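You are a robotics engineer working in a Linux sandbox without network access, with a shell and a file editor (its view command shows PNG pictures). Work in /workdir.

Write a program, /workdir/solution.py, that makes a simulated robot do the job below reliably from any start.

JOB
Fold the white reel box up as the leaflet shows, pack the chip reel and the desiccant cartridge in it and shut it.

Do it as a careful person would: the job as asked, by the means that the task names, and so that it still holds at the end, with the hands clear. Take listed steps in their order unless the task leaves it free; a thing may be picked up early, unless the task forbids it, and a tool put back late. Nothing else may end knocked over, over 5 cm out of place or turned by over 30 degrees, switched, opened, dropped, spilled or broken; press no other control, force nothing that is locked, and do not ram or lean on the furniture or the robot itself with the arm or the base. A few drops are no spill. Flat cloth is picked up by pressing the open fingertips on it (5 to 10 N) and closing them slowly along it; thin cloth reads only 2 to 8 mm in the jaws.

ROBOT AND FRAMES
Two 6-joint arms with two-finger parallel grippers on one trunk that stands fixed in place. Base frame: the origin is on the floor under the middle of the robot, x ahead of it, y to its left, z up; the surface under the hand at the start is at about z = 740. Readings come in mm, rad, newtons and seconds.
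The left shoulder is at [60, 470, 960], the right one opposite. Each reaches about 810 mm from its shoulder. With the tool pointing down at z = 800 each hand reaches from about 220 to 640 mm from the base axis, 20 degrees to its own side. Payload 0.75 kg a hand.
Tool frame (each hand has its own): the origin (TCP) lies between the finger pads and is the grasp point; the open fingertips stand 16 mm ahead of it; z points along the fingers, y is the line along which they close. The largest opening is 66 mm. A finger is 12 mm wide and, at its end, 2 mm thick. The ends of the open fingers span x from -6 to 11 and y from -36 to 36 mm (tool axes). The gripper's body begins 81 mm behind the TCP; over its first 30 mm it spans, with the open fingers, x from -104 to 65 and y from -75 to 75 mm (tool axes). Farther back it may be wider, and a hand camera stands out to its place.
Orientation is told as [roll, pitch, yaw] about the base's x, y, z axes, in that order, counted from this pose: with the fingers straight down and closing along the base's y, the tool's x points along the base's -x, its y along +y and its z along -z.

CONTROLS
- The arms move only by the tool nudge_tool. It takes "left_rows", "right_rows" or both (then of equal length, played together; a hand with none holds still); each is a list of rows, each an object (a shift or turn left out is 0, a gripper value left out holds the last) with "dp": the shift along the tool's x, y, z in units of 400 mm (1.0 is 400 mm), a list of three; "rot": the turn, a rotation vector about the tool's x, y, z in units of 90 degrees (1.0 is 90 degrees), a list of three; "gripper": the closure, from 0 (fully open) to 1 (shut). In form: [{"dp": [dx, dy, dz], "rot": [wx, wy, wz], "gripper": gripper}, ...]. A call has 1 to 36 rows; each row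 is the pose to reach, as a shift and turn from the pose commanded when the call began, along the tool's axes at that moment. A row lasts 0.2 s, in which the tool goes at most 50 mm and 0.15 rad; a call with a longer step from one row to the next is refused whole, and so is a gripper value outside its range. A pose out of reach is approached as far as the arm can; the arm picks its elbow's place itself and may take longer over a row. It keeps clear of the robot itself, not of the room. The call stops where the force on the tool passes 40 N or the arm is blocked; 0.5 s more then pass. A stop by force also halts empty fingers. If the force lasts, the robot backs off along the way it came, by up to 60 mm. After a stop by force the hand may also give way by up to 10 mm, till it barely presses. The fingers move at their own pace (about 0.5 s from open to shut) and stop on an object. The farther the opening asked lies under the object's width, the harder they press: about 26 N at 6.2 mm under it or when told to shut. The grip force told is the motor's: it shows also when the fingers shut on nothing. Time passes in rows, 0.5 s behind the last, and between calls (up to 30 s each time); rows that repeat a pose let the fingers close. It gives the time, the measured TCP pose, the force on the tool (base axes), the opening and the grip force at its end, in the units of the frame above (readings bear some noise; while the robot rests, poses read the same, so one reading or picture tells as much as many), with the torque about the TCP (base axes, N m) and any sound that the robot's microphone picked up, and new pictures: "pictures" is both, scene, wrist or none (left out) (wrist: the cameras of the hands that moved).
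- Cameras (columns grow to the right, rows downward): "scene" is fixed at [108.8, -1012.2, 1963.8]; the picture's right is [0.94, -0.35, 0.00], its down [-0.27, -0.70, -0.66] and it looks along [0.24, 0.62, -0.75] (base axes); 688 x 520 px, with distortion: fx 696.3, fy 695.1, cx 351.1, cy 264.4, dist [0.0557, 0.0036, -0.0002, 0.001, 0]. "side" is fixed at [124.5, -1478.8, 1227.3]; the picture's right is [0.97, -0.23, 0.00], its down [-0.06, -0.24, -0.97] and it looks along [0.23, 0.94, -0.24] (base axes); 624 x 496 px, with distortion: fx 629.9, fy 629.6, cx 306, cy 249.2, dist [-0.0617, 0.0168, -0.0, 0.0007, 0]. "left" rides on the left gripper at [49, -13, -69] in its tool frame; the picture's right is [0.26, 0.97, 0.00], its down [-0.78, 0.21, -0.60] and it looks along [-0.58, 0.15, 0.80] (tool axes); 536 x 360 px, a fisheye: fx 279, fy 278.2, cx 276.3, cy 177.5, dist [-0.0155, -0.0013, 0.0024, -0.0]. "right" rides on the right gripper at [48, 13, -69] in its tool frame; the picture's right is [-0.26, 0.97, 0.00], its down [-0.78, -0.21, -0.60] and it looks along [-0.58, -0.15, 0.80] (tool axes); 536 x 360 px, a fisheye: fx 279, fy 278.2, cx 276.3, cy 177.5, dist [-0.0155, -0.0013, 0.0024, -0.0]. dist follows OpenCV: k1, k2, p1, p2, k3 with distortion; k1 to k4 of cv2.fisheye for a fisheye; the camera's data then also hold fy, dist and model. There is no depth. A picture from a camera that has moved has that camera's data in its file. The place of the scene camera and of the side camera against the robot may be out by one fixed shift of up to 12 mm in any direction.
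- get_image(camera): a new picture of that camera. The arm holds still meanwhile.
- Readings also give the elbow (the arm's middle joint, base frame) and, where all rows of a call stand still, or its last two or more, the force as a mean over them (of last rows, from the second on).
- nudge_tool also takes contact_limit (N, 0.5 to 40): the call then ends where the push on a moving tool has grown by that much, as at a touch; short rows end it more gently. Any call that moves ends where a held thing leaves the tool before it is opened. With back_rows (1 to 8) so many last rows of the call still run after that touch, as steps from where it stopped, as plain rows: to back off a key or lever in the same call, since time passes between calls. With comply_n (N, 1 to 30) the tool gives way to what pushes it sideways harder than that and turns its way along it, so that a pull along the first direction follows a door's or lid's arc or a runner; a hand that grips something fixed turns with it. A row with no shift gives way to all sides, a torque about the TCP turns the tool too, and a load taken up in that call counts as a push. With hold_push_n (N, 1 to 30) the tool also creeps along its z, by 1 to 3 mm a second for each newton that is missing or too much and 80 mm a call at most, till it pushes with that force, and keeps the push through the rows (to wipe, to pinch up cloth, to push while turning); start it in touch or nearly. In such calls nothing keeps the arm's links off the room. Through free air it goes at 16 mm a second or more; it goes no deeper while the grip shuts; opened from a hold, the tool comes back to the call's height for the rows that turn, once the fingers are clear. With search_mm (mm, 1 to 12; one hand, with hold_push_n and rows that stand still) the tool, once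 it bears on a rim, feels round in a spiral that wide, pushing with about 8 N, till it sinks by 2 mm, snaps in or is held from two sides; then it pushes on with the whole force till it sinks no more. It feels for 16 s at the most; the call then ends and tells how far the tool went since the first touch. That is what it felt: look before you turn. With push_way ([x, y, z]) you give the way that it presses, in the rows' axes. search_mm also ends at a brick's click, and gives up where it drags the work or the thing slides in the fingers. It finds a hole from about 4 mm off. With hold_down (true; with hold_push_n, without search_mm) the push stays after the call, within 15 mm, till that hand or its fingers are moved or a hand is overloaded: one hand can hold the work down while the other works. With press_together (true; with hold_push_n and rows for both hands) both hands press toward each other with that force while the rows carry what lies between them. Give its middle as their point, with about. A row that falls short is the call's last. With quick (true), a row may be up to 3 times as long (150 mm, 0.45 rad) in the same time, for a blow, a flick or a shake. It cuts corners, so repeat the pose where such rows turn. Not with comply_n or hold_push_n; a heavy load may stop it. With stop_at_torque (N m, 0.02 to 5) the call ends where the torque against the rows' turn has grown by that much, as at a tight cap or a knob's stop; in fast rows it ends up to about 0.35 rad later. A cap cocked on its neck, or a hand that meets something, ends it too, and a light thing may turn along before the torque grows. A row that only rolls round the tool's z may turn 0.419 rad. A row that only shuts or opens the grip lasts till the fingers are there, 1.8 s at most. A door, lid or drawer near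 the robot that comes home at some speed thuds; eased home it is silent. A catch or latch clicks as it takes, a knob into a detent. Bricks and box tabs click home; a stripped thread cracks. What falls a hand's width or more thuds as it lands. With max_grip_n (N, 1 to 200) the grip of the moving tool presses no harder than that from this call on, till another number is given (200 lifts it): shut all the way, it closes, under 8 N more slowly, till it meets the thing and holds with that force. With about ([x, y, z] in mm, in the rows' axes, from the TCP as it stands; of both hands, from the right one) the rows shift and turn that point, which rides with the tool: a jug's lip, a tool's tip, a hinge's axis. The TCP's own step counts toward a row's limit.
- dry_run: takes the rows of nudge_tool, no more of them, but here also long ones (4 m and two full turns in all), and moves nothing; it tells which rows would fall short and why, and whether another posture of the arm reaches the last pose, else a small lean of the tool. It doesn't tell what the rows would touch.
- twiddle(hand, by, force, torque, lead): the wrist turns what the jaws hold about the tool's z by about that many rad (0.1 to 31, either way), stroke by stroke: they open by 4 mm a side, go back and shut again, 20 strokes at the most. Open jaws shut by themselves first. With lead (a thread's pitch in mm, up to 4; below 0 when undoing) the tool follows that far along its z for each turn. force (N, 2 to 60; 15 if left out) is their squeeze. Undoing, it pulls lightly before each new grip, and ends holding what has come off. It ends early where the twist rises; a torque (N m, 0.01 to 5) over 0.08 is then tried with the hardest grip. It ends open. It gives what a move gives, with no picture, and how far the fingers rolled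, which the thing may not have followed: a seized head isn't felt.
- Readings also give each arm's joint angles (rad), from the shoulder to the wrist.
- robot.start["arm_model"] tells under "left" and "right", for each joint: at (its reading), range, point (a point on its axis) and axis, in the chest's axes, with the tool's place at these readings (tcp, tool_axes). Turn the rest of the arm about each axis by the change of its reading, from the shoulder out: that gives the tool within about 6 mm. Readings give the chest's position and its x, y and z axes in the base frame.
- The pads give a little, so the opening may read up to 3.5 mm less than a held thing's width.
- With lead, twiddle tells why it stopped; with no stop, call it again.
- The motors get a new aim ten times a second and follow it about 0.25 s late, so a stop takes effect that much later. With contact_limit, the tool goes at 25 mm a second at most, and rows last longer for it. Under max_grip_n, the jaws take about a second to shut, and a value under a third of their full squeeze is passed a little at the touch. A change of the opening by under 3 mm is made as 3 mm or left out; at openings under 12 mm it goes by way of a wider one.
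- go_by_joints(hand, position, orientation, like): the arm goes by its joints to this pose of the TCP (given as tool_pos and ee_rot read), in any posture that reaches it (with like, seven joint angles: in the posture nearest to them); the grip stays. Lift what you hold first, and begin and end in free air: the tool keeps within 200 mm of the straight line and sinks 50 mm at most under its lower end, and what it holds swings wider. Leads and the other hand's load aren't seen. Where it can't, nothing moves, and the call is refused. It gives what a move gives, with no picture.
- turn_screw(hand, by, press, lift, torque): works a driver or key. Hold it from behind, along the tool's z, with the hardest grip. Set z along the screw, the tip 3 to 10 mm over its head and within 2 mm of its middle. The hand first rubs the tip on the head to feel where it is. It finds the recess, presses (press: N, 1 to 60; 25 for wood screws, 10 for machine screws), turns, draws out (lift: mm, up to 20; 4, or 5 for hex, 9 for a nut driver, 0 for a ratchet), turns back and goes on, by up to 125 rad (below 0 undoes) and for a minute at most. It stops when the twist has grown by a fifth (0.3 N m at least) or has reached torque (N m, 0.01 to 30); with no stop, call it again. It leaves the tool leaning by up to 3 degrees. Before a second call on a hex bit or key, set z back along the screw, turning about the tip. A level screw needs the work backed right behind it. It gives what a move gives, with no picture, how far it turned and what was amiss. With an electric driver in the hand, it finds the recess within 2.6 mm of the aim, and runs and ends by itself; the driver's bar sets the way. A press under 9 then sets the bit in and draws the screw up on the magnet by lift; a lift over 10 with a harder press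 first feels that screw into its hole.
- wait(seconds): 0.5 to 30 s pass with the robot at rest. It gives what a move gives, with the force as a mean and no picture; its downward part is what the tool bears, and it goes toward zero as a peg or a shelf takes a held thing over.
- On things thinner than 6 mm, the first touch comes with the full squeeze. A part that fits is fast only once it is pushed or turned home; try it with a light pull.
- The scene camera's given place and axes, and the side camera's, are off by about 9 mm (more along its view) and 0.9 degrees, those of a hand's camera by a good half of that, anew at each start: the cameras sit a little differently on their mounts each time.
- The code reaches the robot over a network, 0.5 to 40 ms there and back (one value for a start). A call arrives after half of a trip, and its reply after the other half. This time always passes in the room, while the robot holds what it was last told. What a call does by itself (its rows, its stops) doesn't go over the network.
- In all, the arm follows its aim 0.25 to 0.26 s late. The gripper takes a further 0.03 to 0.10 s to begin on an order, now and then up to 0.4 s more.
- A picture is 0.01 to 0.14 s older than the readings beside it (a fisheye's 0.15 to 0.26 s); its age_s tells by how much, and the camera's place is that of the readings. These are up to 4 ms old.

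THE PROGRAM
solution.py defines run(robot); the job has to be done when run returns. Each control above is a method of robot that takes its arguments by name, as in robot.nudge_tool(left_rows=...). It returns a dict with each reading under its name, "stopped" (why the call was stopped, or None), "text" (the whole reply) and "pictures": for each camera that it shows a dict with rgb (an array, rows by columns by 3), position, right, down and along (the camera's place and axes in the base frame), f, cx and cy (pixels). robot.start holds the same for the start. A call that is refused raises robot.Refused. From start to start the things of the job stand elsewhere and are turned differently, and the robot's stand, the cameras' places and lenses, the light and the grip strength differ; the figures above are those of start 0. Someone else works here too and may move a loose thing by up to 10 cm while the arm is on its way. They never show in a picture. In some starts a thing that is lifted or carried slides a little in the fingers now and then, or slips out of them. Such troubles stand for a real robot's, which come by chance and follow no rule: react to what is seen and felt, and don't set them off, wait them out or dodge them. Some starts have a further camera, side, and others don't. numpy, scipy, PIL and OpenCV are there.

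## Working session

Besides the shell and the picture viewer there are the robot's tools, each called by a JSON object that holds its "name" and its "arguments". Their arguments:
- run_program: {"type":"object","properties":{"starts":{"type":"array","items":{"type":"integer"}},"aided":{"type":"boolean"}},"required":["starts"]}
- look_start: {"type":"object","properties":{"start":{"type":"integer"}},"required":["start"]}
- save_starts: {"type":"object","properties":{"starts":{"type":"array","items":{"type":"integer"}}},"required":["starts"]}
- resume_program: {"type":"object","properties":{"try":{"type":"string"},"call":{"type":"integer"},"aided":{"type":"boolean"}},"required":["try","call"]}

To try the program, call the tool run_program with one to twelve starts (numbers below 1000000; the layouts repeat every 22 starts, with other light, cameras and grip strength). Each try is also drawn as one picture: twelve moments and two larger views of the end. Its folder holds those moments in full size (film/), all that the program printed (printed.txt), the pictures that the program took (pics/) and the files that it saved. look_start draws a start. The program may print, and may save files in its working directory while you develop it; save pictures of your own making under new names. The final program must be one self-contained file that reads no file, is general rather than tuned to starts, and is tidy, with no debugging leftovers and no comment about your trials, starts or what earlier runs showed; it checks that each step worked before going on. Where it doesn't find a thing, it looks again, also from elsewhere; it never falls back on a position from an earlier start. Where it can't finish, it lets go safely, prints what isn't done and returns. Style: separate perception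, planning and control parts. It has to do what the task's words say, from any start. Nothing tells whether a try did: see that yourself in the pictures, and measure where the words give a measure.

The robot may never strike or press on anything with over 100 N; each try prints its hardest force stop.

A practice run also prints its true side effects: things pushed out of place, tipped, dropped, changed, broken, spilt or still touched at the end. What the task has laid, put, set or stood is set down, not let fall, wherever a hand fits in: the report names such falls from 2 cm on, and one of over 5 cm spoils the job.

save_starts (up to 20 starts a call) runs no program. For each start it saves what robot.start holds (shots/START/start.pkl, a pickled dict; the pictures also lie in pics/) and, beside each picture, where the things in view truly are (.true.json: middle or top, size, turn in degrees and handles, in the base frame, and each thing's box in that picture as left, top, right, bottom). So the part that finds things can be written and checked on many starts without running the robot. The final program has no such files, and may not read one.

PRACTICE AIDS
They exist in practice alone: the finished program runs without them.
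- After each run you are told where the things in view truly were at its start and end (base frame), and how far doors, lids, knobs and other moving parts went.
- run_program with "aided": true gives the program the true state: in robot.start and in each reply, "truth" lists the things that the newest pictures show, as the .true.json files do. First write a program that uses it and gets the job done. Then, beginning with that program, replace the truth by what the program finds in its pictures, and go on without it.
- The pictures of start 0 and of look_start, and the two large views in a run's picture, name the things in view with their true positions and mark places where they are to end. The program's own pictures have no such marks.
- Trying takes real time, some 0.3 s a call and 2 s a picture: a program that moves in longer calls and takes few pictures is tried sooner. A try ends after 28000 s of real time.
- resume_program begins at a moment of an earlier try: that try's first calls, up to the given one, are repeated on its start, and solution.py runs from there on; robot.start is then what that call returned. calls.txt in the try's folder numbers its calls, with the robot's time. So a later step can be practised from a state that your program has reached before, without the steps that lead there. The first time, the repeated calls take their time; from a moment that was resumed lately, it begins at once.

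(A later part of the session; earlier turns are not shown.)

```bash
cd /workdir && ls && wc src/*.py && cat src/g_job.py
```

```text
__pycache__
dev
pics
runs
shots
solution.py
src
start0
v
   335   1775  13335 src/a_geom.py
   439   2905  22932 src/b_vision.py
   104    766   5973 src/c_find.py
   214   1298  10557 src/e_plan.py
   346   2754  20608 src/e_plan2.py
   382   2615  21576 src/e_plan3.py
   196    995   9567 src/f_control.py
   548   2321  24121 src/g_job.py
  2564  15429 128669 total

# ======================================================================================================
# Control: getting about, and looking
# ======================================================================================================

class Mover:
    """Both hands, and moves that keep clear of all that is known to be on the table."""

    def __init__(self, robot):
        self.estimate = Estimate()
        self.rig, self.planner = Rig(robot, self.estimate), Planner(self.estimate)

    @property
    def box(self):
        return self.estimate.box()

    @property
    def things(self):
        return self.planner.things

    def angle(self, name):
        return self.box.angles[name]

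    def room(self, hand, load=None):
        return self.planner.room(hand, self.box).beside(self.rig.balls(other(hand)), load)

    def go(self, hand, aim, load=None):
        """Take a clear way through the air."""
        room = self.room(hand, load)
        goal, margin = room.kinematics.joints(aim.tcp, aim.R)
        if margin < -.03:
            raise Unreachable(f'the {hand} hand cannot reach')
        self.rig.travel(hand, room.way(self.rig.arms[hand].q, goal, max(aim.gap, self.rig.aim(hand).gap)), aim)

    def withdraw(self, *hands):
        for hand in hands or HANDS:
            if np.linalg.norm(self.rig.aim(hand).tcp - rest_aim(hand).tcp) > 5:
                self.go(hand, rest_aim(hand))

    def lift_off(self, *hands, height=35.):
        for hand in hands:
            self.rig.let_up(hand)
        self.rig.move_both({hand: [self.rig.aim(hand).free().shifted(height * EZ)] for hand in hands})

    def let_go(self):
        """Bring the hands clear from wherever a step was broken off."""
        low = {hand: self.rig.actual(hand).free().but(gap=min(self.rig.width(hand) + 25, OPEN), hold=2)
               for hand in HANDS if self.rig.actual(hand).point[2] < TABLE + 220}
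        while low:
            ways = [(hand, [aim.shifted(length * unit(EZ - back * aim.R[:, 2]), pace=10) for length in (25, 60)])
                    for hand, aim in low.items() for back in (1, 0, 9)]
            hand, way = max(ways, key=lambda way: self.room(way[0]).ease(way[1]))
            self.rig.let_up(hand)
            with suppress(Failure):
                self.rig.move(hand, low.pop(hand), *way)
        for hand in 2 * HANDS:
            with suppress(Failure):
                self.withdraw(hand)


class Observer(Mover):
    """Keeps the estimate of the box and the sites of the things up to date.
    Outcomes are the shapes among which the box is to be expected at the next look."""
    outcomes = ()

    def views(self, shots):
        return [(self.estimate.camera(shot)[0], shot.tones) for shot in shots]

    def shot_from(self, hand, aim):
        self.go(hand, aim)
        return self.rig.shot(hand)

    def survey(self, shift=0.):
        """Pictures of the whole table."""
        shots = []
        for hand in HANDS:
            shots += [self.shot_from(hand, aim.shifted(shift * EX)) for aim in survey_aims(hand)]
            self.withdraw(hand)
        return shots + [self.rig.shot('scene')]

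    def find_box(self, nearby):
        """Look for the box, first near its last place if it has one; gives the pictures."""
        for shift in (0, 50, -40):
            shots = self.survey(shift)
            if locate_box(self.estimate, shots, self.views(shots), nearby and shift >= 0):
                return shots
        raise Failure('the box was not found')

    def find_things(self, names, shots):
        for name in names:
            for shift in (50, -40, None):
                site, shown = find_thing(self.views(shots), name, self.planner.blocks(name) + panel_blocks(self.box))
                if shown.sum() > .6:
                    self.things[name] = site
                    break
                if shift is None:
                    raise Failure(f'the {name} was not found')
                shots = shots + self.survey(shift)

    def get_bearings(self):
        """Find everything, and learn the arms' errors from close looks at the blank."""
        for hand in HANDS:
            self.rig.synchronise(hand, 20)
            self.rig.shot(hand)
        self.withdraw()
        shots = self.find_box(nearby=False)
        self.find_things(('leaflet', 'reel'), shots)
        for hand in HANDS:
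            for aim in self.planner.close_looks(self.box, hand):
                self.estimate.update(self.shot_from(hand, aim))
            self.withdraw(hand)
        self.find_things(('leaflet', 'reel', 'cartridge'), shots)
        self.planner.edge = find_table_edge(self.views(shots))
        return self.views(shots)

    def glance(self, hand):
        """Update the estimate from where a hand is; tells whether the box was seen."""
        return self.estimate.update(self.rig.shot(hand)) is not None

    def inspect(self, *names):
        """Measure the place of the box and the angles of some panels; gives the pictures."""
        self.estimate.loosen_place(3, .02)
        for name, angle in self.box.angles.items():
            self.estimate.loosen_angle(name, 1.5 if abs(angle) > 4 else .5)
        shots, seen, cases, self.outcomes = [], False, self.outcomes, ()
        for hand, aim in self.planner.viewpoints(self.box, ('base', *names)[-1]):
            shots.append(self.shot_from(hand, aim))
            self.withdraw(hand)
            if cases and not seen:
                self.estimate.decide(shots[-1], cases)
            seen = self.estimate.update(shots[-1], .6, 50) or seen
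            if seen and all(self.estimate.angle_spread(name) < 2.5 for name in names):
                break
        return shots if seen else self.find_box(nearby=True)

    def seen_in_box(self, shape, spread):
        """Where (u, v) a thing lies in the open box, if it does."""
        for _ in range(2):
            views = self.views(self.inspect())
            site, shown = fit_site(views, shape, self.box.site, spread)
            if shown.max() > .3:
                return self.box.local(vec(*site[:2], TABLE))[:2]
        return None


# ======================================================================================================
# Control: skills
# ======================================================================================================

def front_shapes(*shapes):
    return [{'front': (front, 3), 'top': (top, 3), 'inner': (inner, 3)} for front, top, inner in shapes]


# What to expect of the hinges after some skills: angle and spread.
CURLED = front_shapes((9, 0, 0), (15, 5, 2), (25, 8, 2), (36, 12, 2), (47, 29, 2), (49, 42, 2))
BENT_OVER = front_shapes((49, 42, 2), (50, 50, 25), (51, 53, 62), (42, 55, 50))
TUCKED = {'front': (89.5, 1), 'top': (85, 1.5), 'inner': (94, 1.5), 'front ear+': (89.6, .5), 'front ear-': (89.6, .5), 'side+': (89.7, 1), 'side-': (89.7, 1)}
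RAISED = [{'back': (back, 3), 'lid': (lid, 3)} for back, lid in ((2, 0), (1, 28), (35, 9), (35, 20), (35, 30), (18, 30), (45, 12))]
AJAR = {'back': (90.3, .7), 'lid': (72, 3), 'back ear+': (90, .5), 'back ear-': (90, .5)}
SHUT = {'back': (87.7, 1), 'lid': (94, 2), 'flap': (86, 1)}
SPRUNG = {'back': (68, 10), 'lid': (50, 12), 'flap': (50, 20)}


class Worker(Observer):
    """Each skill brings the box to where it can be done, does it, and tells the estimate what to expect."""

    def prepare(self, step):
        """Slide the box to where a step can be done, and plan it."""
        plan = self.planner.plan(self.box, step)
        for tried in range(4):
            site = self.planner.site_for(self.box, step) if plan.ease < Planner.FAIR - .07 * tried else None
            if site is None:
                break
            self.slide_box(site)
            plan = self.planner.plan(self.box, step)
        return plan

    def begin(self, step, here=False):
        """Bring both hands to their starts and pin the box; gives the plan and the rest of the working hand's path."""
        for tried in range(4):
            plan = self.planner.plan(self.box, step) if here else self.prepare(step)
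            if plan.ease < -.15:
                raise Unreachable('the hands cannot reach the box')
            planned, helper = self.box, other(plan.hand)
            if plan.helper:
                self.go(helper, plan.helper(planned)[0][0])
            self.go(plan.hand, plan.way.path(planned)[0][0].but(gap=OPEN))
            if (self.glance(plan.hand) or tried) and np.linalg.norm(self.box.origin - planned.origin) < 8:
                break
            self.withdraw(plan.hand, helper)
            self.inspect()
        else:
            raise Failure('the box does not keep still')
        if plan.way.pins:
            _, touch, (press,) = plan.helper(self.box)
            self.rig.move(helper, *touch)
            self.rig.push(helper, press.force, -EZ)
            self.estimate.loosen_place(2, .012)
            self.glance(plan.hand)
        (start,), *stages = plan.way.path(self.box)
        if start.gap < OPEN:
            self.rig.move(plan.hand, start.but(hold=1))
        return plan, stages

    def end(self, plan):
        if plan.way.pins:
            self.lift_off(other(plan.hand))
        self.withdraw(plan.hand, other(plan.hand))

    def follow(self, hand, stages):
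        for stage in stages:
            self.rig.move(hand, *stage)

    def slide_box(self, site):
        """Move the box toward a site, as far as one hold allows."""
        box, walls = self.box, tuple(name for name in WALLS if self.angle(name) > 72)
        for share in (1, .7, .45, .25):
            goal = box.site + share * (site - box.site)
            if walls and self.planner.plan(box, carry_step(walls, goal)).ease > .1:
                return self.carry(walls, goal)
            ease, paths = self.planner.drag(box, goal) if not walls or share < .5 else (-1, None)
            if ease > -.1:
                return self.drag(paths, goal)
        raise Unreachable('the box cannot be moved to where it is needed')

    def carry(self, walls, site):
        plan, stages = self.begin(carry_step(walls, site), here=True)
        self.rig.move(plan.hand, *sum(stages, []))
        self.estimate.expect_place(*site, 5, .04)
        self.estimate.loosen_angle(plan.way['name'], 2.5)
        self.end(plan)
        self.inspect()

    def drag(self, paths, site):
        """Slide the blank over the table with both hands."""
        strokes = {hand: np.linalg.norm(path[-1].point - path[0].point) + 1 for hand, path in paths.items()}
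        for hand, path in paths.items():
            self.go(hand, path[0].free().shifted(35 * EZ))
        self.rig.move_both({hand: [path[0].free().shifted(6 * EZ), path[0].but(force=-EZ, hold=1)] for hand, path in paths.items()})
        self.estimate.expect_place(*site, 10, .04)
        for i in range(1, len(paths['left'])):
            self.rig.move_both({hand: [path[i].but(pace=6 * strokes[hand] / max(strokes.values()))] for hand, path in paths.items()}, hold_push_n=1)
        self.rig.move_both({hand: [path[-1].shifted(4 * unit(path[-1].point - paths[other(hand)][-1].point), force=NO_FORCE)]
                            for hand, path in paths.items()})
        self.lift_off(*HANDS)
        self.withdraw()
        self.inspect()

    def meet_edge(self, hand, edge):
        """Slide a fingertip along the table until it bears on an edge; gives how far that is from the plan."""
        way, table = unit(edge.force), self.rig.actual(hand).point[2]
        last, extra = self.rig.actual(hand).point, 0.
        for _ in range(6):
            self.rig.push(hand, edge.force + extra * way - (3 - extra / 2) * EZ, way)
            point = self.rig.actual(hand).point
            beyond, moved, last = (point - edge.point) @ way, (point - last) @ way, point
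            if beyond > 6 or point[2] > table + 2.2:
                raise Failure('the fingertip went over the edge')
            if moved < .8:
                if beyond > -2 or extra > 3:
                    break
                extra += 2
        return way * beyond + EZ * (point - edge.point)[2]

    def roll(self, name):
        plan, (approach, (edge,), *strokes) = self.begin(roll_step(name))
        self.rig.move(plan.hand, *approach)
        shift = self.meet_edge(plan.hand, edge)
        self.estimate.expect_angle(name, 8, 5)
        self.follow(plan.hand, ([aim.shifted(shift) for aim in stroke] for stroke in strokes))
        self.end(plan)

    def tilt(self, name):
        plan, stages = self.begin(tilt_step(name))
        self.estimate.loosen_angle(plan.way['name'], 3.5)
        self.estimate.expect_angle(name, 9, 5)
        self.follow(plan.hand, stages)
        self.end(plan)

    def fold(self, name, final, dwell=0):
        plan, (approach, *strokes, leave) = self.begin(fold_step(name, final))
        hand, crease = plan.hand, Crease.of(self.box, name, plan.way['along'])
        self.estimate.expect_angle(name, max(final - 58, self.angle(name)), 10)
        for ear in (ear for ear in HINGES if PANELS[ear][0] == name and final > 110):
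            self.estimate.expect_angle(ear, self.angle(ear) - 15, 10)
        self.rig.move(hand, *approach, *strokes[0])
        with suppress(Stopped):
            for stroke in strokes[1:] + 3 * (final > 110) * [[strokes[-1][-1].but(hold=1)]]:
                if crease.angle(self.rig.actual(hand).point, 2) < final - 2:
                    self.rig.insist(hand, .75)
                    self.rig.move(hand, *stroke)
            if dwell:
                self.rig.wait(dwell)
        self.rig.let_up(hand)
        self.rig.move(hand, *leave)
        self.end(plan)

    def turn_ear(self, name, final):
        plan, (*strokes, leave) = self.begin(ear_step(name, final))
        self.estimate.expect_angle(name, 84, 10)
        self.estimate.loosen_angle(PANELS[name][0], 3)
        self.follow(plan.hand, strokes)
        self.rig.wait(8)
        self.rig.move(plan.hand, *leave)
        self.end(plan)

    def curl(self):
        plan, stages = self.begin(front_step(curl_path, -2))
        self.outcomes = CURLED
        self.follow(plan.hand, stages)
        self.end(plan)

    def tuck(self):
        again = self.angle('inner') > 35
        plan, (over, down, *rest) = self.begin(front_step(partial(tuck_path, again=again), 3))
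        self.outcomes = BENT_OVER[2:] if again else CURLED[-2:]
        self.rig.move(plan.hand, *over)
        self.outcomes = TUCKED, *BENT_OVER
        self.rig.move(plan.hand, *down)
        self.lift_off(other(plan.hand))
        self.withdraw(other(plan.hand))
        self.estimate.loosen_place(3, .015)
        self.follow(plan.hand, rest)
        self.withdraw()

    def seat_tabs(self):
        plan, stages = self.begin(seat_step())
        self.outcomes = TUCKED, *BENT_OVER[2:]
        self.follow(plan.hand, stages)
        self.end(plan)

    def raise_lid(self):
        plan, (*stages, leave) = self.begin(raise_step(flat=self.angle('back') + self.angle('lid') < 8))
        self.estimate.loosen_angle('flap', 5)
        self.outcomes = RAISED
        self.follow(plan.hand, stages)
        self.rig.wait(10)
        self.rig.move(plan.hand, *leave)
        self.end(plan)

    def nudge_reel(self, heading, off, goal):
        plan, stages = self.begin(nudge_step(heading, off, goal))
        self.follow(plan.hand, stages)
        self.end(plan)

    def take(self, name):
        """Pick a thing up from the table; gives the hand that holds it."""
        for _ in range(6):
            plan = self.planner.take(self.box, name)
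            if plan.ease < -.15:
                raise Unreachable(f'the {name} is out of reach')
            hand, expected = plan.hand, self.things[name]
            views = self.views([self.shot_from(hand, plan.way.path(expected)[0][0])])
            site, shown = fit_site(views, SHAPES[name], expected, vec(6, 6, .1))
            if shown[0] < .3:
                self.withdraw(hand)
                self.find_things([name], self.survey())
                continue
            self.things[name] = site
            _, grip, lift = plan.way.path(site)
            self.follow(hand, (grip, lift))
            if self.holds(hand, name):
                del self.things[name]
                if name == 'reel':
                    self.things['holder'] = site
                return hand
            self.let_go()
            self.find_things([name], self.survey())
        raise Failure(f'the {name} could not be picked up')

    def holds(self, hand, name):
        return abs(self.rig.width(hand) - {'reel': REEL_WIDTH, 'cartridge': 2 * CARTRIDGE[1]}[name]) < 6

    def lay(self, hand, name, path):
        (above,), *stages = path
        self.go(hand, above, name)
        if not self.holds(hand, name):
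            raise Failure(f'the {name} slipped out of the fingers')
        self.follow(hand, stages)

    def close_lid(self):
        plan, (block, clear, *_) = self.begin(shut_step())
        front, rear = plan.hand, other(plan.hand)
        _, over, down, off = plan.helper(self.box)
        self.rig.move(front, *block)
        self.rig.move(rear, *over)
        self.rig.move(front, *clear)
        self.estimate.loosen_place(2, .015)
        self.estimate.expect(AJAR)
        self.outcomes = SHUT, SPRUNG
        self.glance(front)
        *_, push, draw, release, press, leave = plan.way.path(self.box)
        self.rig.move(front, *push)
        self.rig.move(rear, *down)
        self.follow(front, (draw, release))
        self.rig.move(front, *press)
        self.rig.move(rear, *off)
        self.rig.wait(15)
        self.rig.move(front, *leave)
        self.estimate.expect(SHUT)
        self.end(plan)


# ======================================================================================================
# The job
# ======================================================================================================

class Job(Worker):
    """The steps in the leaflet's order; each is measured, and repeated if it has not worked."""

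    def attempt(self, what, skill, panels):
        """Try a skill, and look at what it has done."""
        try:
            skill()
        except Failure as trouble:
            print(f'{what}: {trouble}')
            self.let_go()
            self.estimate.loosen_place(8, .05)
        self.inspect(*panels)

    def achieve(self, what, done, skill, panels, tries=5):
        for _ in range(tries):
            if not done():
                self.attempt(what, skill, panels)
        if not done():
            raise Failure(f'{what} did not work')

    def stand_up(self, name, least, final, dwell):
        """Bend a panel a little so that a fingertip fits under it, then fold it over so far that it springs back upright."""
        finals = [final]

        def skill():
            if self.angle(name) < 5:
                return self.tilt(name) if max(map(self.angle, WALLS)) > 72 else self.roll(name)
            if self.angle(name) > least - 25:
                finals.append(min(finals[-1] + max(least - self.angle(name), 1), 165))
            self.fold(name, finals[-1], dwell)

        self.achieve(f'folding {name}', lambda: self.angle(name) >= least, skill, [name], 7)

    def clear_space(self, views):
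        """Put the cartridge aside if it lies where the blank needs to turn."""
        site = self.planner.parking(self.box, lambda points: bare_mat(views, points))
        if site is not None:
            hand = self.take('cartridge')
            self.lay(hand, 'cartridge', self.planner.set_down(self.box, hand, site))
            self.things['cartridge'] = site
            self.withdraw()

    def fold_sides(self):
        for name in self.planner.order_of_sides(self.box):
            self.stand_up(name, 85.5, 149, 18)

    def fold_ears(self, names=EARS, least=83.5):
        for name in names:
            finals = iter((147, 151, 153, 155, 155))
            self.achieve(f'folding {name}', lambda: self.angle(name) >= least, lambda: self.turn_ear(name, next(finals)), [name])

    def fold_front(self):
        """Roll the front in over the ears, and press it till both tabs have clicked into their slots."""
        panels, both_clicks = ['front', 'top', 'inner'], self.rig.clicks + 2

        def stands():
            return self.angle('front') > 84 and self.angle('top') + self.angle('inner') > 165

        def skill():
            if self.angle('front') < 5:
                return self.tilt('front')
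            if self.angle('front') < 35:
                return self.curl()
            for side in WALLS[:2]:
                if self.angle(side) < 88:
                    self.fold(side, 97)
            self.tuck()

        for _ in range(3):
            self.achieve('rolling the front wall in', stands, skill, panels, 8)
            self.attempt('seating the tabs', self.seat_tabs, panels)
            if stands() and self.rig.clicks >= both_clicks:
                break
        if not stands():
            raise Failure('the front wall does not stay tucked in')

    def fold_lid(self):
        for name, least, final, dwell in (('wing+', 85.5, 149, 12), ('wing-', 85.5, 149, 12), ('flap', 52, 124, 0)):
            self.stand_up(name, least, final, dwell)

    def fold_back(self):
        """An ear that has sprung out keeps the back wall down; if the lid has bent instead, that wall needs a first bend of its own."""
        def skill():
            for ear in EARS[:2]:
                self.estimate.loosen_angle(ear, 7)
                self.inspect(ear)
            self.fold_ears(EARS[:2], 82.5)
            if self.angle('lid') > 15:
                self.tilt('back')
                self.inspect('back', 'lid')
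            self.raise_lid()

        self.achieve('raising the back wall', lambda: self.angle('back') > 20, skill, ['back', 'lid'], 4)

    def pack(self, name):
        step = lay_step(name, self.planner.take(self.box, name).hand)
        self.prepare(step)
        hand = self.take(name)
        self.lay(hand, name, self.planner.plan(self.box, replace(step, hands=(hand,))).way.path(self.box))
        self.withdraw()

    def pack_reel(self):
        """Lay the reel in, and centre it between the places where the wings will come down."""
        self.pack('reel')
        goal = vec(.37 * (max(self.angle('wing-'), 90) - max(self.angle('wing+'), 90)), 4)
        for _ in range(4):
            place = self.seen_in_box(SHAPES['lying reel'].raised(CARD), vec(10, 10, .01))
            if place is None:
                raise Failure('the reel does not lie in the box')
            if abs(place - goal).max() < 5.5:
                return
            heading = max((45, 135, 225, 315), key=lambda heading: (place - goal) @ polar(1, heading))
            with suppress(Unreachable):
                self.nudge_reel(heading, place @ polar(1, heading), goal @ polar(1, heading))

    def pack_cartridge(self):
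        self.pack('cartridge')
        if self.seen_in_box(SHAPES['cartridge'].raised(CARD + REEL_WIDTH), vec(12, 12, .9)) is None:
            raise Failure('the cartridge does not lie in the box')

    def shut(self):
        self.achieve('shutting the lid', lambda: self.angle('back') + self.angle('lid') > 174, self.close_lid, ['lid'])

    def steps(self):
        return {'find the things': lambda: self.clear_space(self.get_bearings()), 'fold the sides up': self.fold_sides,
                'fold the ears in': self.fold_ears, 'roll the front wall in': self.fold_front, 'fold the wings and the flap': self.fold_lid,
                'raise the back wall': self.fold_back, 'pack the reel': self.pack_reel, 'pack the cartridge': self.pack_cartridge,
                'shut the box': self.shut}


def run(robot):
    job = Job(robot)
    for done, step in enumerate(job.steps().values()):
        try:
            step()
        except (Failure, robot.Refused) as trouble:
            print(f'Stopped, since {trouble}. Not done: {", ".join(list(job.steps())[done:])}.')
            with suppress(Failure, robot.Refused):
                job.let_go()
            return
    print('The box is folded, packed and shut.')
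```

```bash
cd /workdir && cat src/e_plan2.py
```

```text
# ======================================================================================================
# Planning: the paths of the folds. A path is a list of stages, each a list of aims; it starts in free air.
# ======================================================================================================

NO_FORCE = np.zeros(3)


@dataclass
class Crease:
    """A place on the crease of a panel whose parent lies on the table."""
    hinge: np.ndarray
    out: np.ndarray
    length: float

    @classmethod
    def of(cls, box, name, along):
        _, point, out, outline = PANELS[name]
        point = vec(*point) + along * vec(*out)[::-1] ** 2
        return cls(box.at(*point, CARD / 2), box.way(*out), ((outline - point) @ out).max())

    def at(self, radius, degrees, behind=0.):
        """A point in the plane of the panel when it is folded so far, or some way behind that plane."""
        return self.hinge + self.radial(degrees) * radius - self.normal(degrees) * behind

    def radial(self, degrees):
        c, s = polar(1, degrees)
        return self.out * c + EZ * s

    def normal(self, degrees):
        return self.radial(degrees + 90)

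    def angle(self, point, behind=0.):
        """How far the panel is folded when a point lies some way behind it."""
        x, z = (point - self.hinge) @ self.out, (point - self.hinge)[2]
        return np.degrees(np.arctan2(z, x) % (2 * np.pi) + np.arcsin(min(behind / np.hypot(x, z), 1)))

    def hand(self, finger, lean, swing):
        """A pad facing the panel's edge, leaning under it and swung along it; also the finger's lower corner."""
        R = turn(np.cross(EZ, self.out), lean) @ turn(self.out, swing) @ hand_axes(-EZ, finger * self.out)
        corner = -1 if R[2, 0] > 0 else 1
        toe = np.degrees(np.arcsin(corner * R[:, 0] @ self.out)) + 5
        return turn(EZ, toe * np.sign(np.cross(self.out, corner * R[:, 0])[2])) @ R, fingertip(finger, corner=corner)


def crease_moment(degrees, rest=0.):
    """About what it takes to hold a long crease at an angle, in N mm."""
    return np.interp(degrees, (18, 60, 125, 165), (140, 200, 310, 520)) * np.clip((degrees - rest) / (18 + rest / 2), 0, 1)


def roll_path(box, name, along, finger, swing, span, top, push, lean=12.):
    """Catch the edge of a side or the front with a pad and lift it, so that the blank bends at a crease some span away."""
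    crease = Crease.of(box, name, along)
    if name == 'front':
        crease.length = FRONT_EDGE - WALL_V
    axis = Crease(crease.at(crease.length - span, 0), crease.out, span)
    edge = Aim(crease.at(crease.length, 0) - CARD / 2 * EZ, *crease.hand(finger, lean, swing), force=-push * crease.out, pace=4)
    beside = edge.shifted(5 * crease.out, force=NO_FORCE)

    def lifted(degrees, pace):
        force = axis.normal(degrees) * min(1, .4 + degrees / 30) * (.3 + 185 / span) - axis.radial(degrees) * (push + min(degrees / 10, 2))
        return edge.but(point=axis.at(axis.length - degrees / 14, degrees, CARD / 2), force=force, pace=pace)

    hover = beside.shifted(30 * EZ, pace=30)
    return [[hover], [beside.shifted(6 * EZ, pace=30), beside.but(force=-3 * EZ)], [edge],
            [lifted(1, 1.5), lifted(3, 3), *(lifted(a, 8) for a in np.linspace(8, top, 5))],
            [*(lifted(a, 14).but(force=-3 * crease.out) for a in np.linspace(top, 2, 5)[1:]), beside.shifted(8 * (crease.out + EZ), pace=8), hover]]


def wall_grip(box, name, along, finger, swing):
    crease = Crease.of(box, name, along)
    R = turn(crease.out, swing) @ hand_axes(-EZ, finger * crease.out)
    return Aim(crease.at(crease.length - 15, 90) - 3.2 * crease.out * (name == 'front'), R, vec(TIP_X, 0, 2), 40, pace=20)


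def tilt_path(box, name, along, finger, swing, pinned, top, share):
    """Take an upright wall and tip the box about the crease of a pinned panel; the hand turns by a share of that."""
    crease, (axis, centre) = Crease.of(box, name, along), box.hinges[pinned]
    grip = wall_grip(box, name, along, finger, swing)
    knee = crease.hinge if share == 1 else box.at(0, (WALL_V + LID_V) / 2, CARD / 2)

    def tipped(degrees):
        held = turn(axis, -degrees * share)
        return grip.but(point=centre + turn(axis, -degrees) @ (knee - centre) + held @ (grip.point - knee),
                        R=held @ grip.R, gap=0, pace=16)

    up = [tipped(a) for a in np.linspace(0, top, 5)]
    return [[grip.shifted(50 * EZ, gap=OPEN)], [grip, up[0].but(hold=3)], up[1:],
            [*up[-2::-1], grip.but(hold=2), grip.shifted(50 * EZ, gap=OPEN)]]


def fold_path(box, name, along, finger, swing, final, lean=12.):
    """Put a pad under the raised edge of a panel, and push the panel up and over."""
    crease, rest = Crease.of(box, name, along), max(box.angles[name], 7.)
    (R, tip), slope, radius = crease.hand(finger, lean, swing), 85.5 - lean, crease.length - 11

    def pushed(degrees):
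        moment = crease_moment(degrees, rest) * (1 if 'side' in name else .7)
        if degrees >= slope:
            return Aim(crease.at(radius, degrees, 2), R, tip, force=crease.normal(degrees) * moment / radius, pace=7)
        edge, down = crease.at(crease.length, degrees, CARD / 2), -crease.radial(slope)
        point = edge + down * min(np.interp(degrees, (10, 45), (9, 12)), (edge[2] - TABLE - 1) / -down[2])
        preload = 4 * np.cos(np.radians(degrees)) * crease.radial(degrees)
        return Aim(point, R, tip, force=crease.normal(degrees) * moment / crease.length - preload, pace=6)

    first = pushed(rest).but(pace=4)
    beside = first.shifted(10 * crease.out, force=NO_FORCE)
    hover = beside.shifted(EZ * (crease.at(crease.length, rest)[2] + 25 - beside.point[2]), pace=30)
    marks = [rest, *(a for a in (95, 120, 137) if rest + 10 < a < final - 6), final]
    strokes = [[pushed(a) for a in np.linspace(low, high, 2 + int((high - low) / 14))[1:]] for low, high in zip(marks, marks[1:])]
    back = [pushed(a).but(force=NO_FORCE, pace=14) for a in np.linspace(final, np.clip(final - 80, 65, 75), 5)[1:]]
    return [[hover], [beside.shifted(6 * EZ, pace=30), beside, first], *strokes, [*back, back[-1].shifted(50 * EZ, pace=25)]]


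def ear_path(box, name, heading, lean, finger, final):
    """Take an ear loosely between the fingers and twist it in. Twisting ahead of it, and sliding toward its crease,
    holds the side out, so that the ear's lower edge stays off the card."""
    side, (_, v), (_, out), outline = PANELS[name]
    along, u = box.R @ attitude(heading, lean)[:, 2], np.sign(outline[0][0]) * (SIDE_U + 46)

    def forked(degrees, lead, wall=86., gap=5 + lean / 4.5, pace=9):
        radius = np.interp(degrees, (45, 100, 135), (38, 29, 36))
        normal = box.folded({side: wall, name: degrees + lead}).frames[name][0][:, 2]
        point = box.folded({side: wall, name: degrees}).at(u, v + out * radius, CARD / 2, name)
        return Aim(point, hand_axes(along, finger * normal), vec(TIP_X, 0, 2), gap, pace=pace)

    rest = min(box.angles[name], 80)
    astride = forked(rest, 0, box.angles[side], 30, 20)
    arc = [forked(a, np.interp(a, (35, 80), (22, 6))) for a in np.linspace(rest + 3, final, 10)]
    back = [forked(a, 0, 89, pace=14) for a in np.linspace(final, 80, 4)[1:]]
    return [[astride.shifted(40 * EZ)], [astride, forked(rest, 0).but(hold=2), *arc[:6]], arc[6:],
            [*back, back[-1].but(gap=30, hold=1), back[-1].shifted(40 * EZ, gap=30, pace=20)]]


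def front_shape(box, wall, bend):
    """The front with its wall at an angle and its two upper creases bent by so much on average."""
    inner = np.interp(bend, (0, 15, 55, 90), (0, 12, 42, 88))
    return box.folded({'front': wall, 'top': 2 * bend - inner, 'inner': inner})


def curl_path(box, finger, swing, lean=12.):
    """Put a pad under the raised edge of the front, and raise it till the wall stands and its top bends."""
    out, edge = box.way(0, -1), box.at(0, -FRONT_EDGE, 0, 'inner')
    R, tip = Crease.of(box, 'front', 0).hand(finger, lean, swing)
    first = Aim(edge - min(edge[2] - TABLE - 3, 10) * EZ, R, tip, pace=5)
    beside = first.shifted(10 * out)

    def raised(wall, bend, under, force):
        return Aim(front_shape(box, wall, bend).at(0, -FRONT_EDGE, 1, 'inner') - under * EZ, R, tip, force=-force * out, pace=6)

    def curled(wall, bend, force):
        shape = front_shape(box, wall, bend)
        return Aim(shape.at(0, -207, 0, 'inner'), R, tip, force=force * shape.frames['inner'][0][:, 2], pace=7)

    curl = [first.but(force=-3 * out), raised(20, 4, 10, 3), raised(33, 7, 11, 3), raised(46, 8, 12, 2.5),
            curled(66, 9, 2), curled(88, 10, 2.4), curled(91, 25, 4), curled(91, 38, 5)]
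    back = [aim.but(force=NO_FORCE, pace=15) for aim in curl[-2:2:-1]]
    return [[beside.shifted(35 * EZ, pace=30)], [beside.but(pace=15), *curl], [*back, back[-1].shifted(60 * EZ, pace=25)]]


def tuck_path(box, finger, swing, again):
    """Bring the inner wall over the ears: by pushing on it, or, if it has been bent over before, by standing the front wall up.
    Pinch the double wall low down, so that the tabs scrape over the floor, and rock the hand, which draws them into their slots."""
    inward, crease = box.way(0, 1), Crease.of(box, 'front', 0)

    def hand(lean):
        return turn(box.way(1, 0), lean) @ turn(inward, swing) @ hand_axes(-EZ, finger * inward)

    def pushed(wall, top, inner, radius, force, pace=6, lean=25, pinch=True):
        shape = box.folded({'front': wall, 'top': top, 'inner': inner})
        point, normal = shape.at(0, -169.2 - radius, -1, 'inner'), shape.frames['inner'][0][:, 2]
        gap = (box.local(point)[1] + WALL_V + 4) / np.cos(np.radians(lean)) - force * (normal @ -inward) / 4 if pinch else 40
        return Aim(point, hand(lean), fingertip(finger, gap), gap, force * (normal[2] * EZ if pinch else normal), pace)

    def propped(wall, force):
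        return Aim(crease.at(43, wall, CARD / 2), hand(42), fingertip(-finger, 46), 46, force * crease.normal(wall), 6)

    def astride(gap, height, lean=0, hold=0):
        return Aim(box.at(0, -WALL_V - CARD / 2 + max(gap, 9.5) / 2, height), hand(lean), fingertip(), gap, pace=6, hold=hold)

    over = [propped(40, 0), propped(55, 1), propped(72, 3), propped(88, 5)] if again else \
        [pushed(*shape, pinch=False) for shape in ((50, 28, 12, 24, 1), (72, 34, 12, 20, 2.5), (88, 45, 16, 14, 8, 4),
                                                   (89, 68, 20, 12, 11, 1.2), (89, 92, 22, 13, 12, 1.2))] + [pushed(88, 92, 30, 20, 10, 3)]
    down = [pushed(88, 90, 42, 27, 9), pushed(88, 90, 54, 30, 9, lean=20), pushed(88, 90, 62, 32, 9, lean=14)]
    beside = over[0].shifted(-35 * inward, force=NO_FORCE, pace=20)
    return [[beside.shifted(40 * EZ, pace=30)], [beside, *over], [*down, astride(34, 24), astride(34, 7, hold=2), astride(22, 7, hold=2)],
            [astride(22, 7), astride(0, 7, hold=4), *(astride(0, 6.5, lean) for lean in (-4, -8, -12, -16, -16, -16, -8, 0))],
            [astride(30, 9, hold=3), astride(30, 90).but(pace=20)]]


def seat_path(box, finger, lean):
    """Press on the top of the double wall with both fingertips, to drive its tabs home."""
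    R = turn(box.way(1, 0), lean) @ hand_axes(-EZ, finger * box.way(1, 0))
    top = Aim(box.at(0, -INNER_FACE - 3, WALL + CARD), R, fingertip(), pace=4)
    return [[top.shifted(40 * EZ, pace=30)], [top.shifted(6 * EZ, pace=15), top.but(force=-14 * EZ, hold=3)], [top, top.shifted(40 * EZ, pace=20)]]


def raise_path(box, along, finger, swing, flat):
    """Lift a flat lid by its flap, which leaves a gap under it; from there push it up with shut jaws till the back wall stands."""
    def hand(lean):
        closing = box.way(0, *polar(1, -lean))
        return turn(closing, swing) @ hand_axes(np.cross(closing, box.way(1, 0)), finger * closing)

    def held(back, gap=0, pull=2, hold=0):
        flap = box.angles['flap'] - back / 3
        shape = box.folded({'back': back, 'lid': back / 12, 'flap': flap})
        return Aim(shape.at(along, FLAP_V + 30, CARD / 2, 'flap'), hand(90 - flap - back), vec(TIP_X, 0, 2), gap,
                   pull * shape.frames['back'][0][:, 1], 20, hold)

    def lifted(back, lid, force=1., pace=14):
        shape, lean = box.folded({'back': back, 'lid': lid}), np.interp(back + lid, (5, 20, 124), (48, 60, 62))
        point = shape.at(along, FLAP_V, 0, 'lid') - box.way(0, *polar(28, max(back + lid, 111 - lean)))
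        point[2] = max(point[2], TABLE + 3)
        return Aim(point, hand(lean), gap=0, force=force * shape.frames['lid'][0][:, 2], pace=pace)

    astride, let_go, under = held(0, 30, 0), held(8, 34, 0, 2), lifted(4, 0, 0, 8)
    arc = [lifted(*step) for step in ((8, 1), (16, 3), (30, 6), (48, 9), (68, 11), (88, 13), (90, 24))]
    down = [lifted(*step, 0, 20) for step in ((80, 16), (55, 10), (28, 6))]
    by_flap = [[astride.shifted(-45 * astride.R[:, 2])], [astride, held(0, 0, 0, 3), held(8), held(22), held(35), held(48, hold=10)],
               [held(35), held(22), held(8, 0, 0), let_go, let_go.shifted(-45 * let_go.R[:, 2])]]
    from_below = [[under.shifted(box.way(0, 60, 50), pace=20)], [under.shifted(box.way(0, 35, 3), pace=20), under, *arc],
                  [*down, down[-1].shifted(box.way(0, 70, 45), pace=25)]]
    return by_flap + from_below if flat else from_below


def shut_path(box, finger, swing):
    """Push the lid over close to its hinge, till it is ajar and the other finger stands behind the back wall."""
    def pushed(back, lid, radius, force):
        shape = box.folded({'back': back, 'lid': lid})
        closing = box.way(0, *polar(1, np.interp(back + lid, (50, 110, 120, 162), (105, 116, 124, 154))))
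        R = turn(closing, swing) @ hand_axes(np.cross(box.way(1, 0), closing), finger * closing)
        return Aim(shape.at(0, LID_V + radius, -1, 'lid'), R, fingertip(finger), force=force * shape.frames['lid'][0][:, 2], pace=9)

    back, lid = box.angles['back'], box.angles['lid']
    behind = pushed(back, lid, 165, 0).shifted(box.way(0, 70, 20), pace=25)
    arc = [pushed(*step) for step in ((back, lid, 165, 0), (65, lid + 2, 130, 1), (88, lid + 6, 80, 2), (90, 34, 56, 2.5),
                                      (90, 48, 56, 2.5), (90, 60, 57, 2.5), (90, 72, 61, 2))]
    down = arc[-1].shifted(box.way(0, -2, -13), force=box.way(0, -1, -6), pace=3, hold=1)
    return [[behind], arc, [down], [arc[-1].free().shifted(box.way(0, 15, 50))]]


def flap_path(box, lean):
    """Keep the box from sliding while the lid comes over; push the flap in and draw it down behind the front wall; press the lid home."""
    def at(v, z, lean=lean, push=0, down=0, pace=20, hold=0):
        return Aim(box.at(0, v, z), box.R @ attitude(90, lean), fingertip(corner=-1), 50, box.way(0, push, -down), pace, hold)

    def pushed(flap):
        point = box.local(box.folded({'back': back, 'lid': lid, 'flap': flap}).at(0, FLAP_V + 31, 0, 'flap'))
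        return at(*point[1:], push=(flap - rest) / 7, pace=3)

    (back, lid), rest = (box.angles['back'], box.angles['lid']) if box.angles['lid'] > 60 else (90, 72), box.angles['flap']
    first, home = pushed(rest), at(-75, WALL + 2).but(tip=fingertip(corner=1), force=-6 * EZ, pace=5, hold=2)
    return [[at(-140, 60, 42)], [at(-123, 36, 42), at(-WALL_V - 3, 36, 42, pace=4, hold=1)], [at(-155, 38, 42), at(-165, 95).but(gap=OPEN, hold=2)],
            [first.shifted(box.way(0, -14, 2), pace=15), first, *map(pushed, np.linspace(rest, 100, 5)[1:])],
            [at(-96, 57, push=6.5, down=2, pace=3, hold=1)],
            [at(-104, 58, push=2, down=2, pace=2), at(-125, 63, pace=8), at(-165, 95).but(gap=OPEN, hold=2)],
            [at(-150, 125), home.free().shifted(65 * EZ), home.shifted(35 * EZ, force=-2 * EZ, pace=15), home], [home.free().shifted(50 * EZ, pace=10)]]


def carry_path(box, name, along, finger, swing, site):
    """Take an upright wall and slide the box to another site."""
    grips = [wall_grip(box.placed(*between), name, along, finger, swing) for between in np.linspace(box.site, site, 7)]
    return [[grips[0].shifted(50 * EZ, gap=OPEN)], [grips[0], grips[0].but(gap=0, hold=3)],
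            [*(grip.shifted(2 * EZ, gap=0, pace=16) for grip in grips), grips[-1].but(gap=0, hold=1)],
            [grips[-1].but(hold=2), grips[-1].shifted(50 * EZ, gap=OPEN)]]


def pressing_tip(R, gap):
    """The point of the hand that presses on the table, and the opening: both fingertips if they are level, else the lower one."""
    level = abs(R[..., 2, 1]) < .05
    tip = fingertip() + np.where(level[..., None], -np.sign(R[..., 2, :1]) * TIP_HALF_WIDTH * EX, -np.sign(R[..., 2, 1:2]) * (OPEN + 3) / 2 * EY)
    return tip, np.where(level, gap, OPEN)


def press_aim(point, R, force, gap):
    """A single fingertip presses more lightly."""
    tip, gap = pressing_tip(R, gap)
    return Aim(point, R, tip, float(gap), force * (min(1, 7 / -force[2]) if tip[1] else 1), 4)


def pin_path(box, spot, R, force, gap):
    press = press_aim(box.at(*spot, CARD), R, box.way(*force), gap)
    return [[press.free().shifted(35 * EZ)], [press.free().shifted(6 * EZ), press.but(force=-5 * EZ, hold=1)], [press]]


def drag_path(track, R):
    """Slide a fingertip lightly over the table."""
    ahead = np.gradient(track, axis=0)
    return [press_aim(point, R, 2 * way / max(np.linalg.norm(way), 4) - EZ, 0) for point, way in zip(track, ahead)]


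def take_reel_path(site, slant, finger):
    """Grip the standing reel by its rim, some degrees from the top, and lift it out of its holder."""
    normal = about_z(site[2]) @ EY
    outward = turn(normal, slant) @ EZ
    grip = Aim(vec(*site[:2], REEL_HEIGHT) + (REEL_RADIUS - BITE) * outward, hand_axes(-outward, finger * normal), pace=15)
    return [[grip.shifted(75 * outward, pace=30)], [grip, grip.but(gap=0, hold=4)],
            [grip.shifted(12 * EZ, gap=0, pace=6), grip.shifted(75 * EZ, gap=0)]]


def lay_reel_path(box, heading, finger):
    """From over a corner, stand the reel's far edge on the floor, and let its near edge down on the lower finger."""
    ahead = box.way(*polar(1, heading))

    def hand(lean):
        along = np.sin(np.radians(lean)) * ahead - np.cos(np.radians(lean)) * EZ
        return hand_axes(along, -finger * (EZ + ahead))

    def lowered(foot, slope, lean, gap, depth=BITE, pace=10):
        run, rise = polar(2 * REEL_RADIUS, slope)
        return Aim(box.at(0, 2, CARD + rise) + (foot - run) * ahead, hand(lean), fingertip(finger, gap) - depth * EZ, gap, pace=pace)

    standing = lowered(76, 40, 50, REEL_WIDTH).but(gap=0)
    arc = [lowered(*step) for step in ((77, 37, 50, 26), (79, 33, 48, 34), (81, 29, 45, 44), (83, 25, 41, 55), (86, 21, 36, OPEN), (89, 14, 30, OPEN))]
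    last = lowered(89, 6, 24, OPEN, 0, 3).shifted(-5 * ahead, hold=1)
    return [[standing.shifted(95 * EZ - 12 * ahead, pace=30)], [standing.shifted(25 * EZ - 4 * ahead, pace=15), standing.but(pace=5, hold=1)],
            arc, [last], [last.shifted(30 * EZ, pace=10), last.shifted(90 * EZ, pace=30)]]


def nudge_reel_path(box, heading, finger, off, goal):
    """From a corner of the box, push the lying reel from so far off the middle (toward that corner) to a goal."""
    out = box.way(*polar(1, heading))
    R = hand_axes(.25 * out - EZ, finger * np.cross(EZ, out))
    start, end = (Aim(box.at(0, 0, CARD + 9) + (REEL_RADIUS + 10 + extra) * out, R, gap=0, pace=4) for extra in (min(off + 5, 16), goal))
    return [[start.shifted(70 * EZ, pace=30)], [start.but(pace=12), end.but(force=-1.5 * out, hold=2)],
            [end.shifted(4 * out), end.shifted(70 * EZ, pace=20)]]


def cartridge_grip(centre, R, finger, lean):
    """The jaws across the width of the desiccant cartridge."""
    return Aim(centre - 2 * EZ, turn(R[:, 1], lean) @ hand_axes(-EZ, finger * R[:, 1]), fingertip() - 2 * EZ, pace=15)


def take_cartridge_path(site, finger, lean):
    grip = cartridge_grip(vec(*site[:2], TABLE + CARTRIDGE[2]), about_z(site[2]), finger, lean)
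    return [[grip.shifted(70 * EZ, pace=30)], [grip, grip.but(gap=0, hold=4)], [grip.shifted(10 * EZ, gap=0, pace=6), grip.shifted(70 * EZ, gap=0)]]


def put_cartridge_path(place, R, finger, lean):
    grip = cartridge_grip(place + CARTRIDGE[2] * EZ, R, finger, lean).but(gap=0)
    return [[grip.shifted(90 * EZ, pace=30)], [grip.shifted(12 * EZ), grip.but(force=-2 * EZ, pace=4, hold=1)],
            [grip.but(gap=OPEN, hold=3), grip.shifted(90 * EZ, gap=OPEN, pace=20, hold=1)]]


def lay_cartridge_path(box, heading, finger, lean):
    return put_cartridge_path(box.at(0, 0, CARD + REEL_WIDTH), box.R @ turn(EZ, heading), finger, lean)
```

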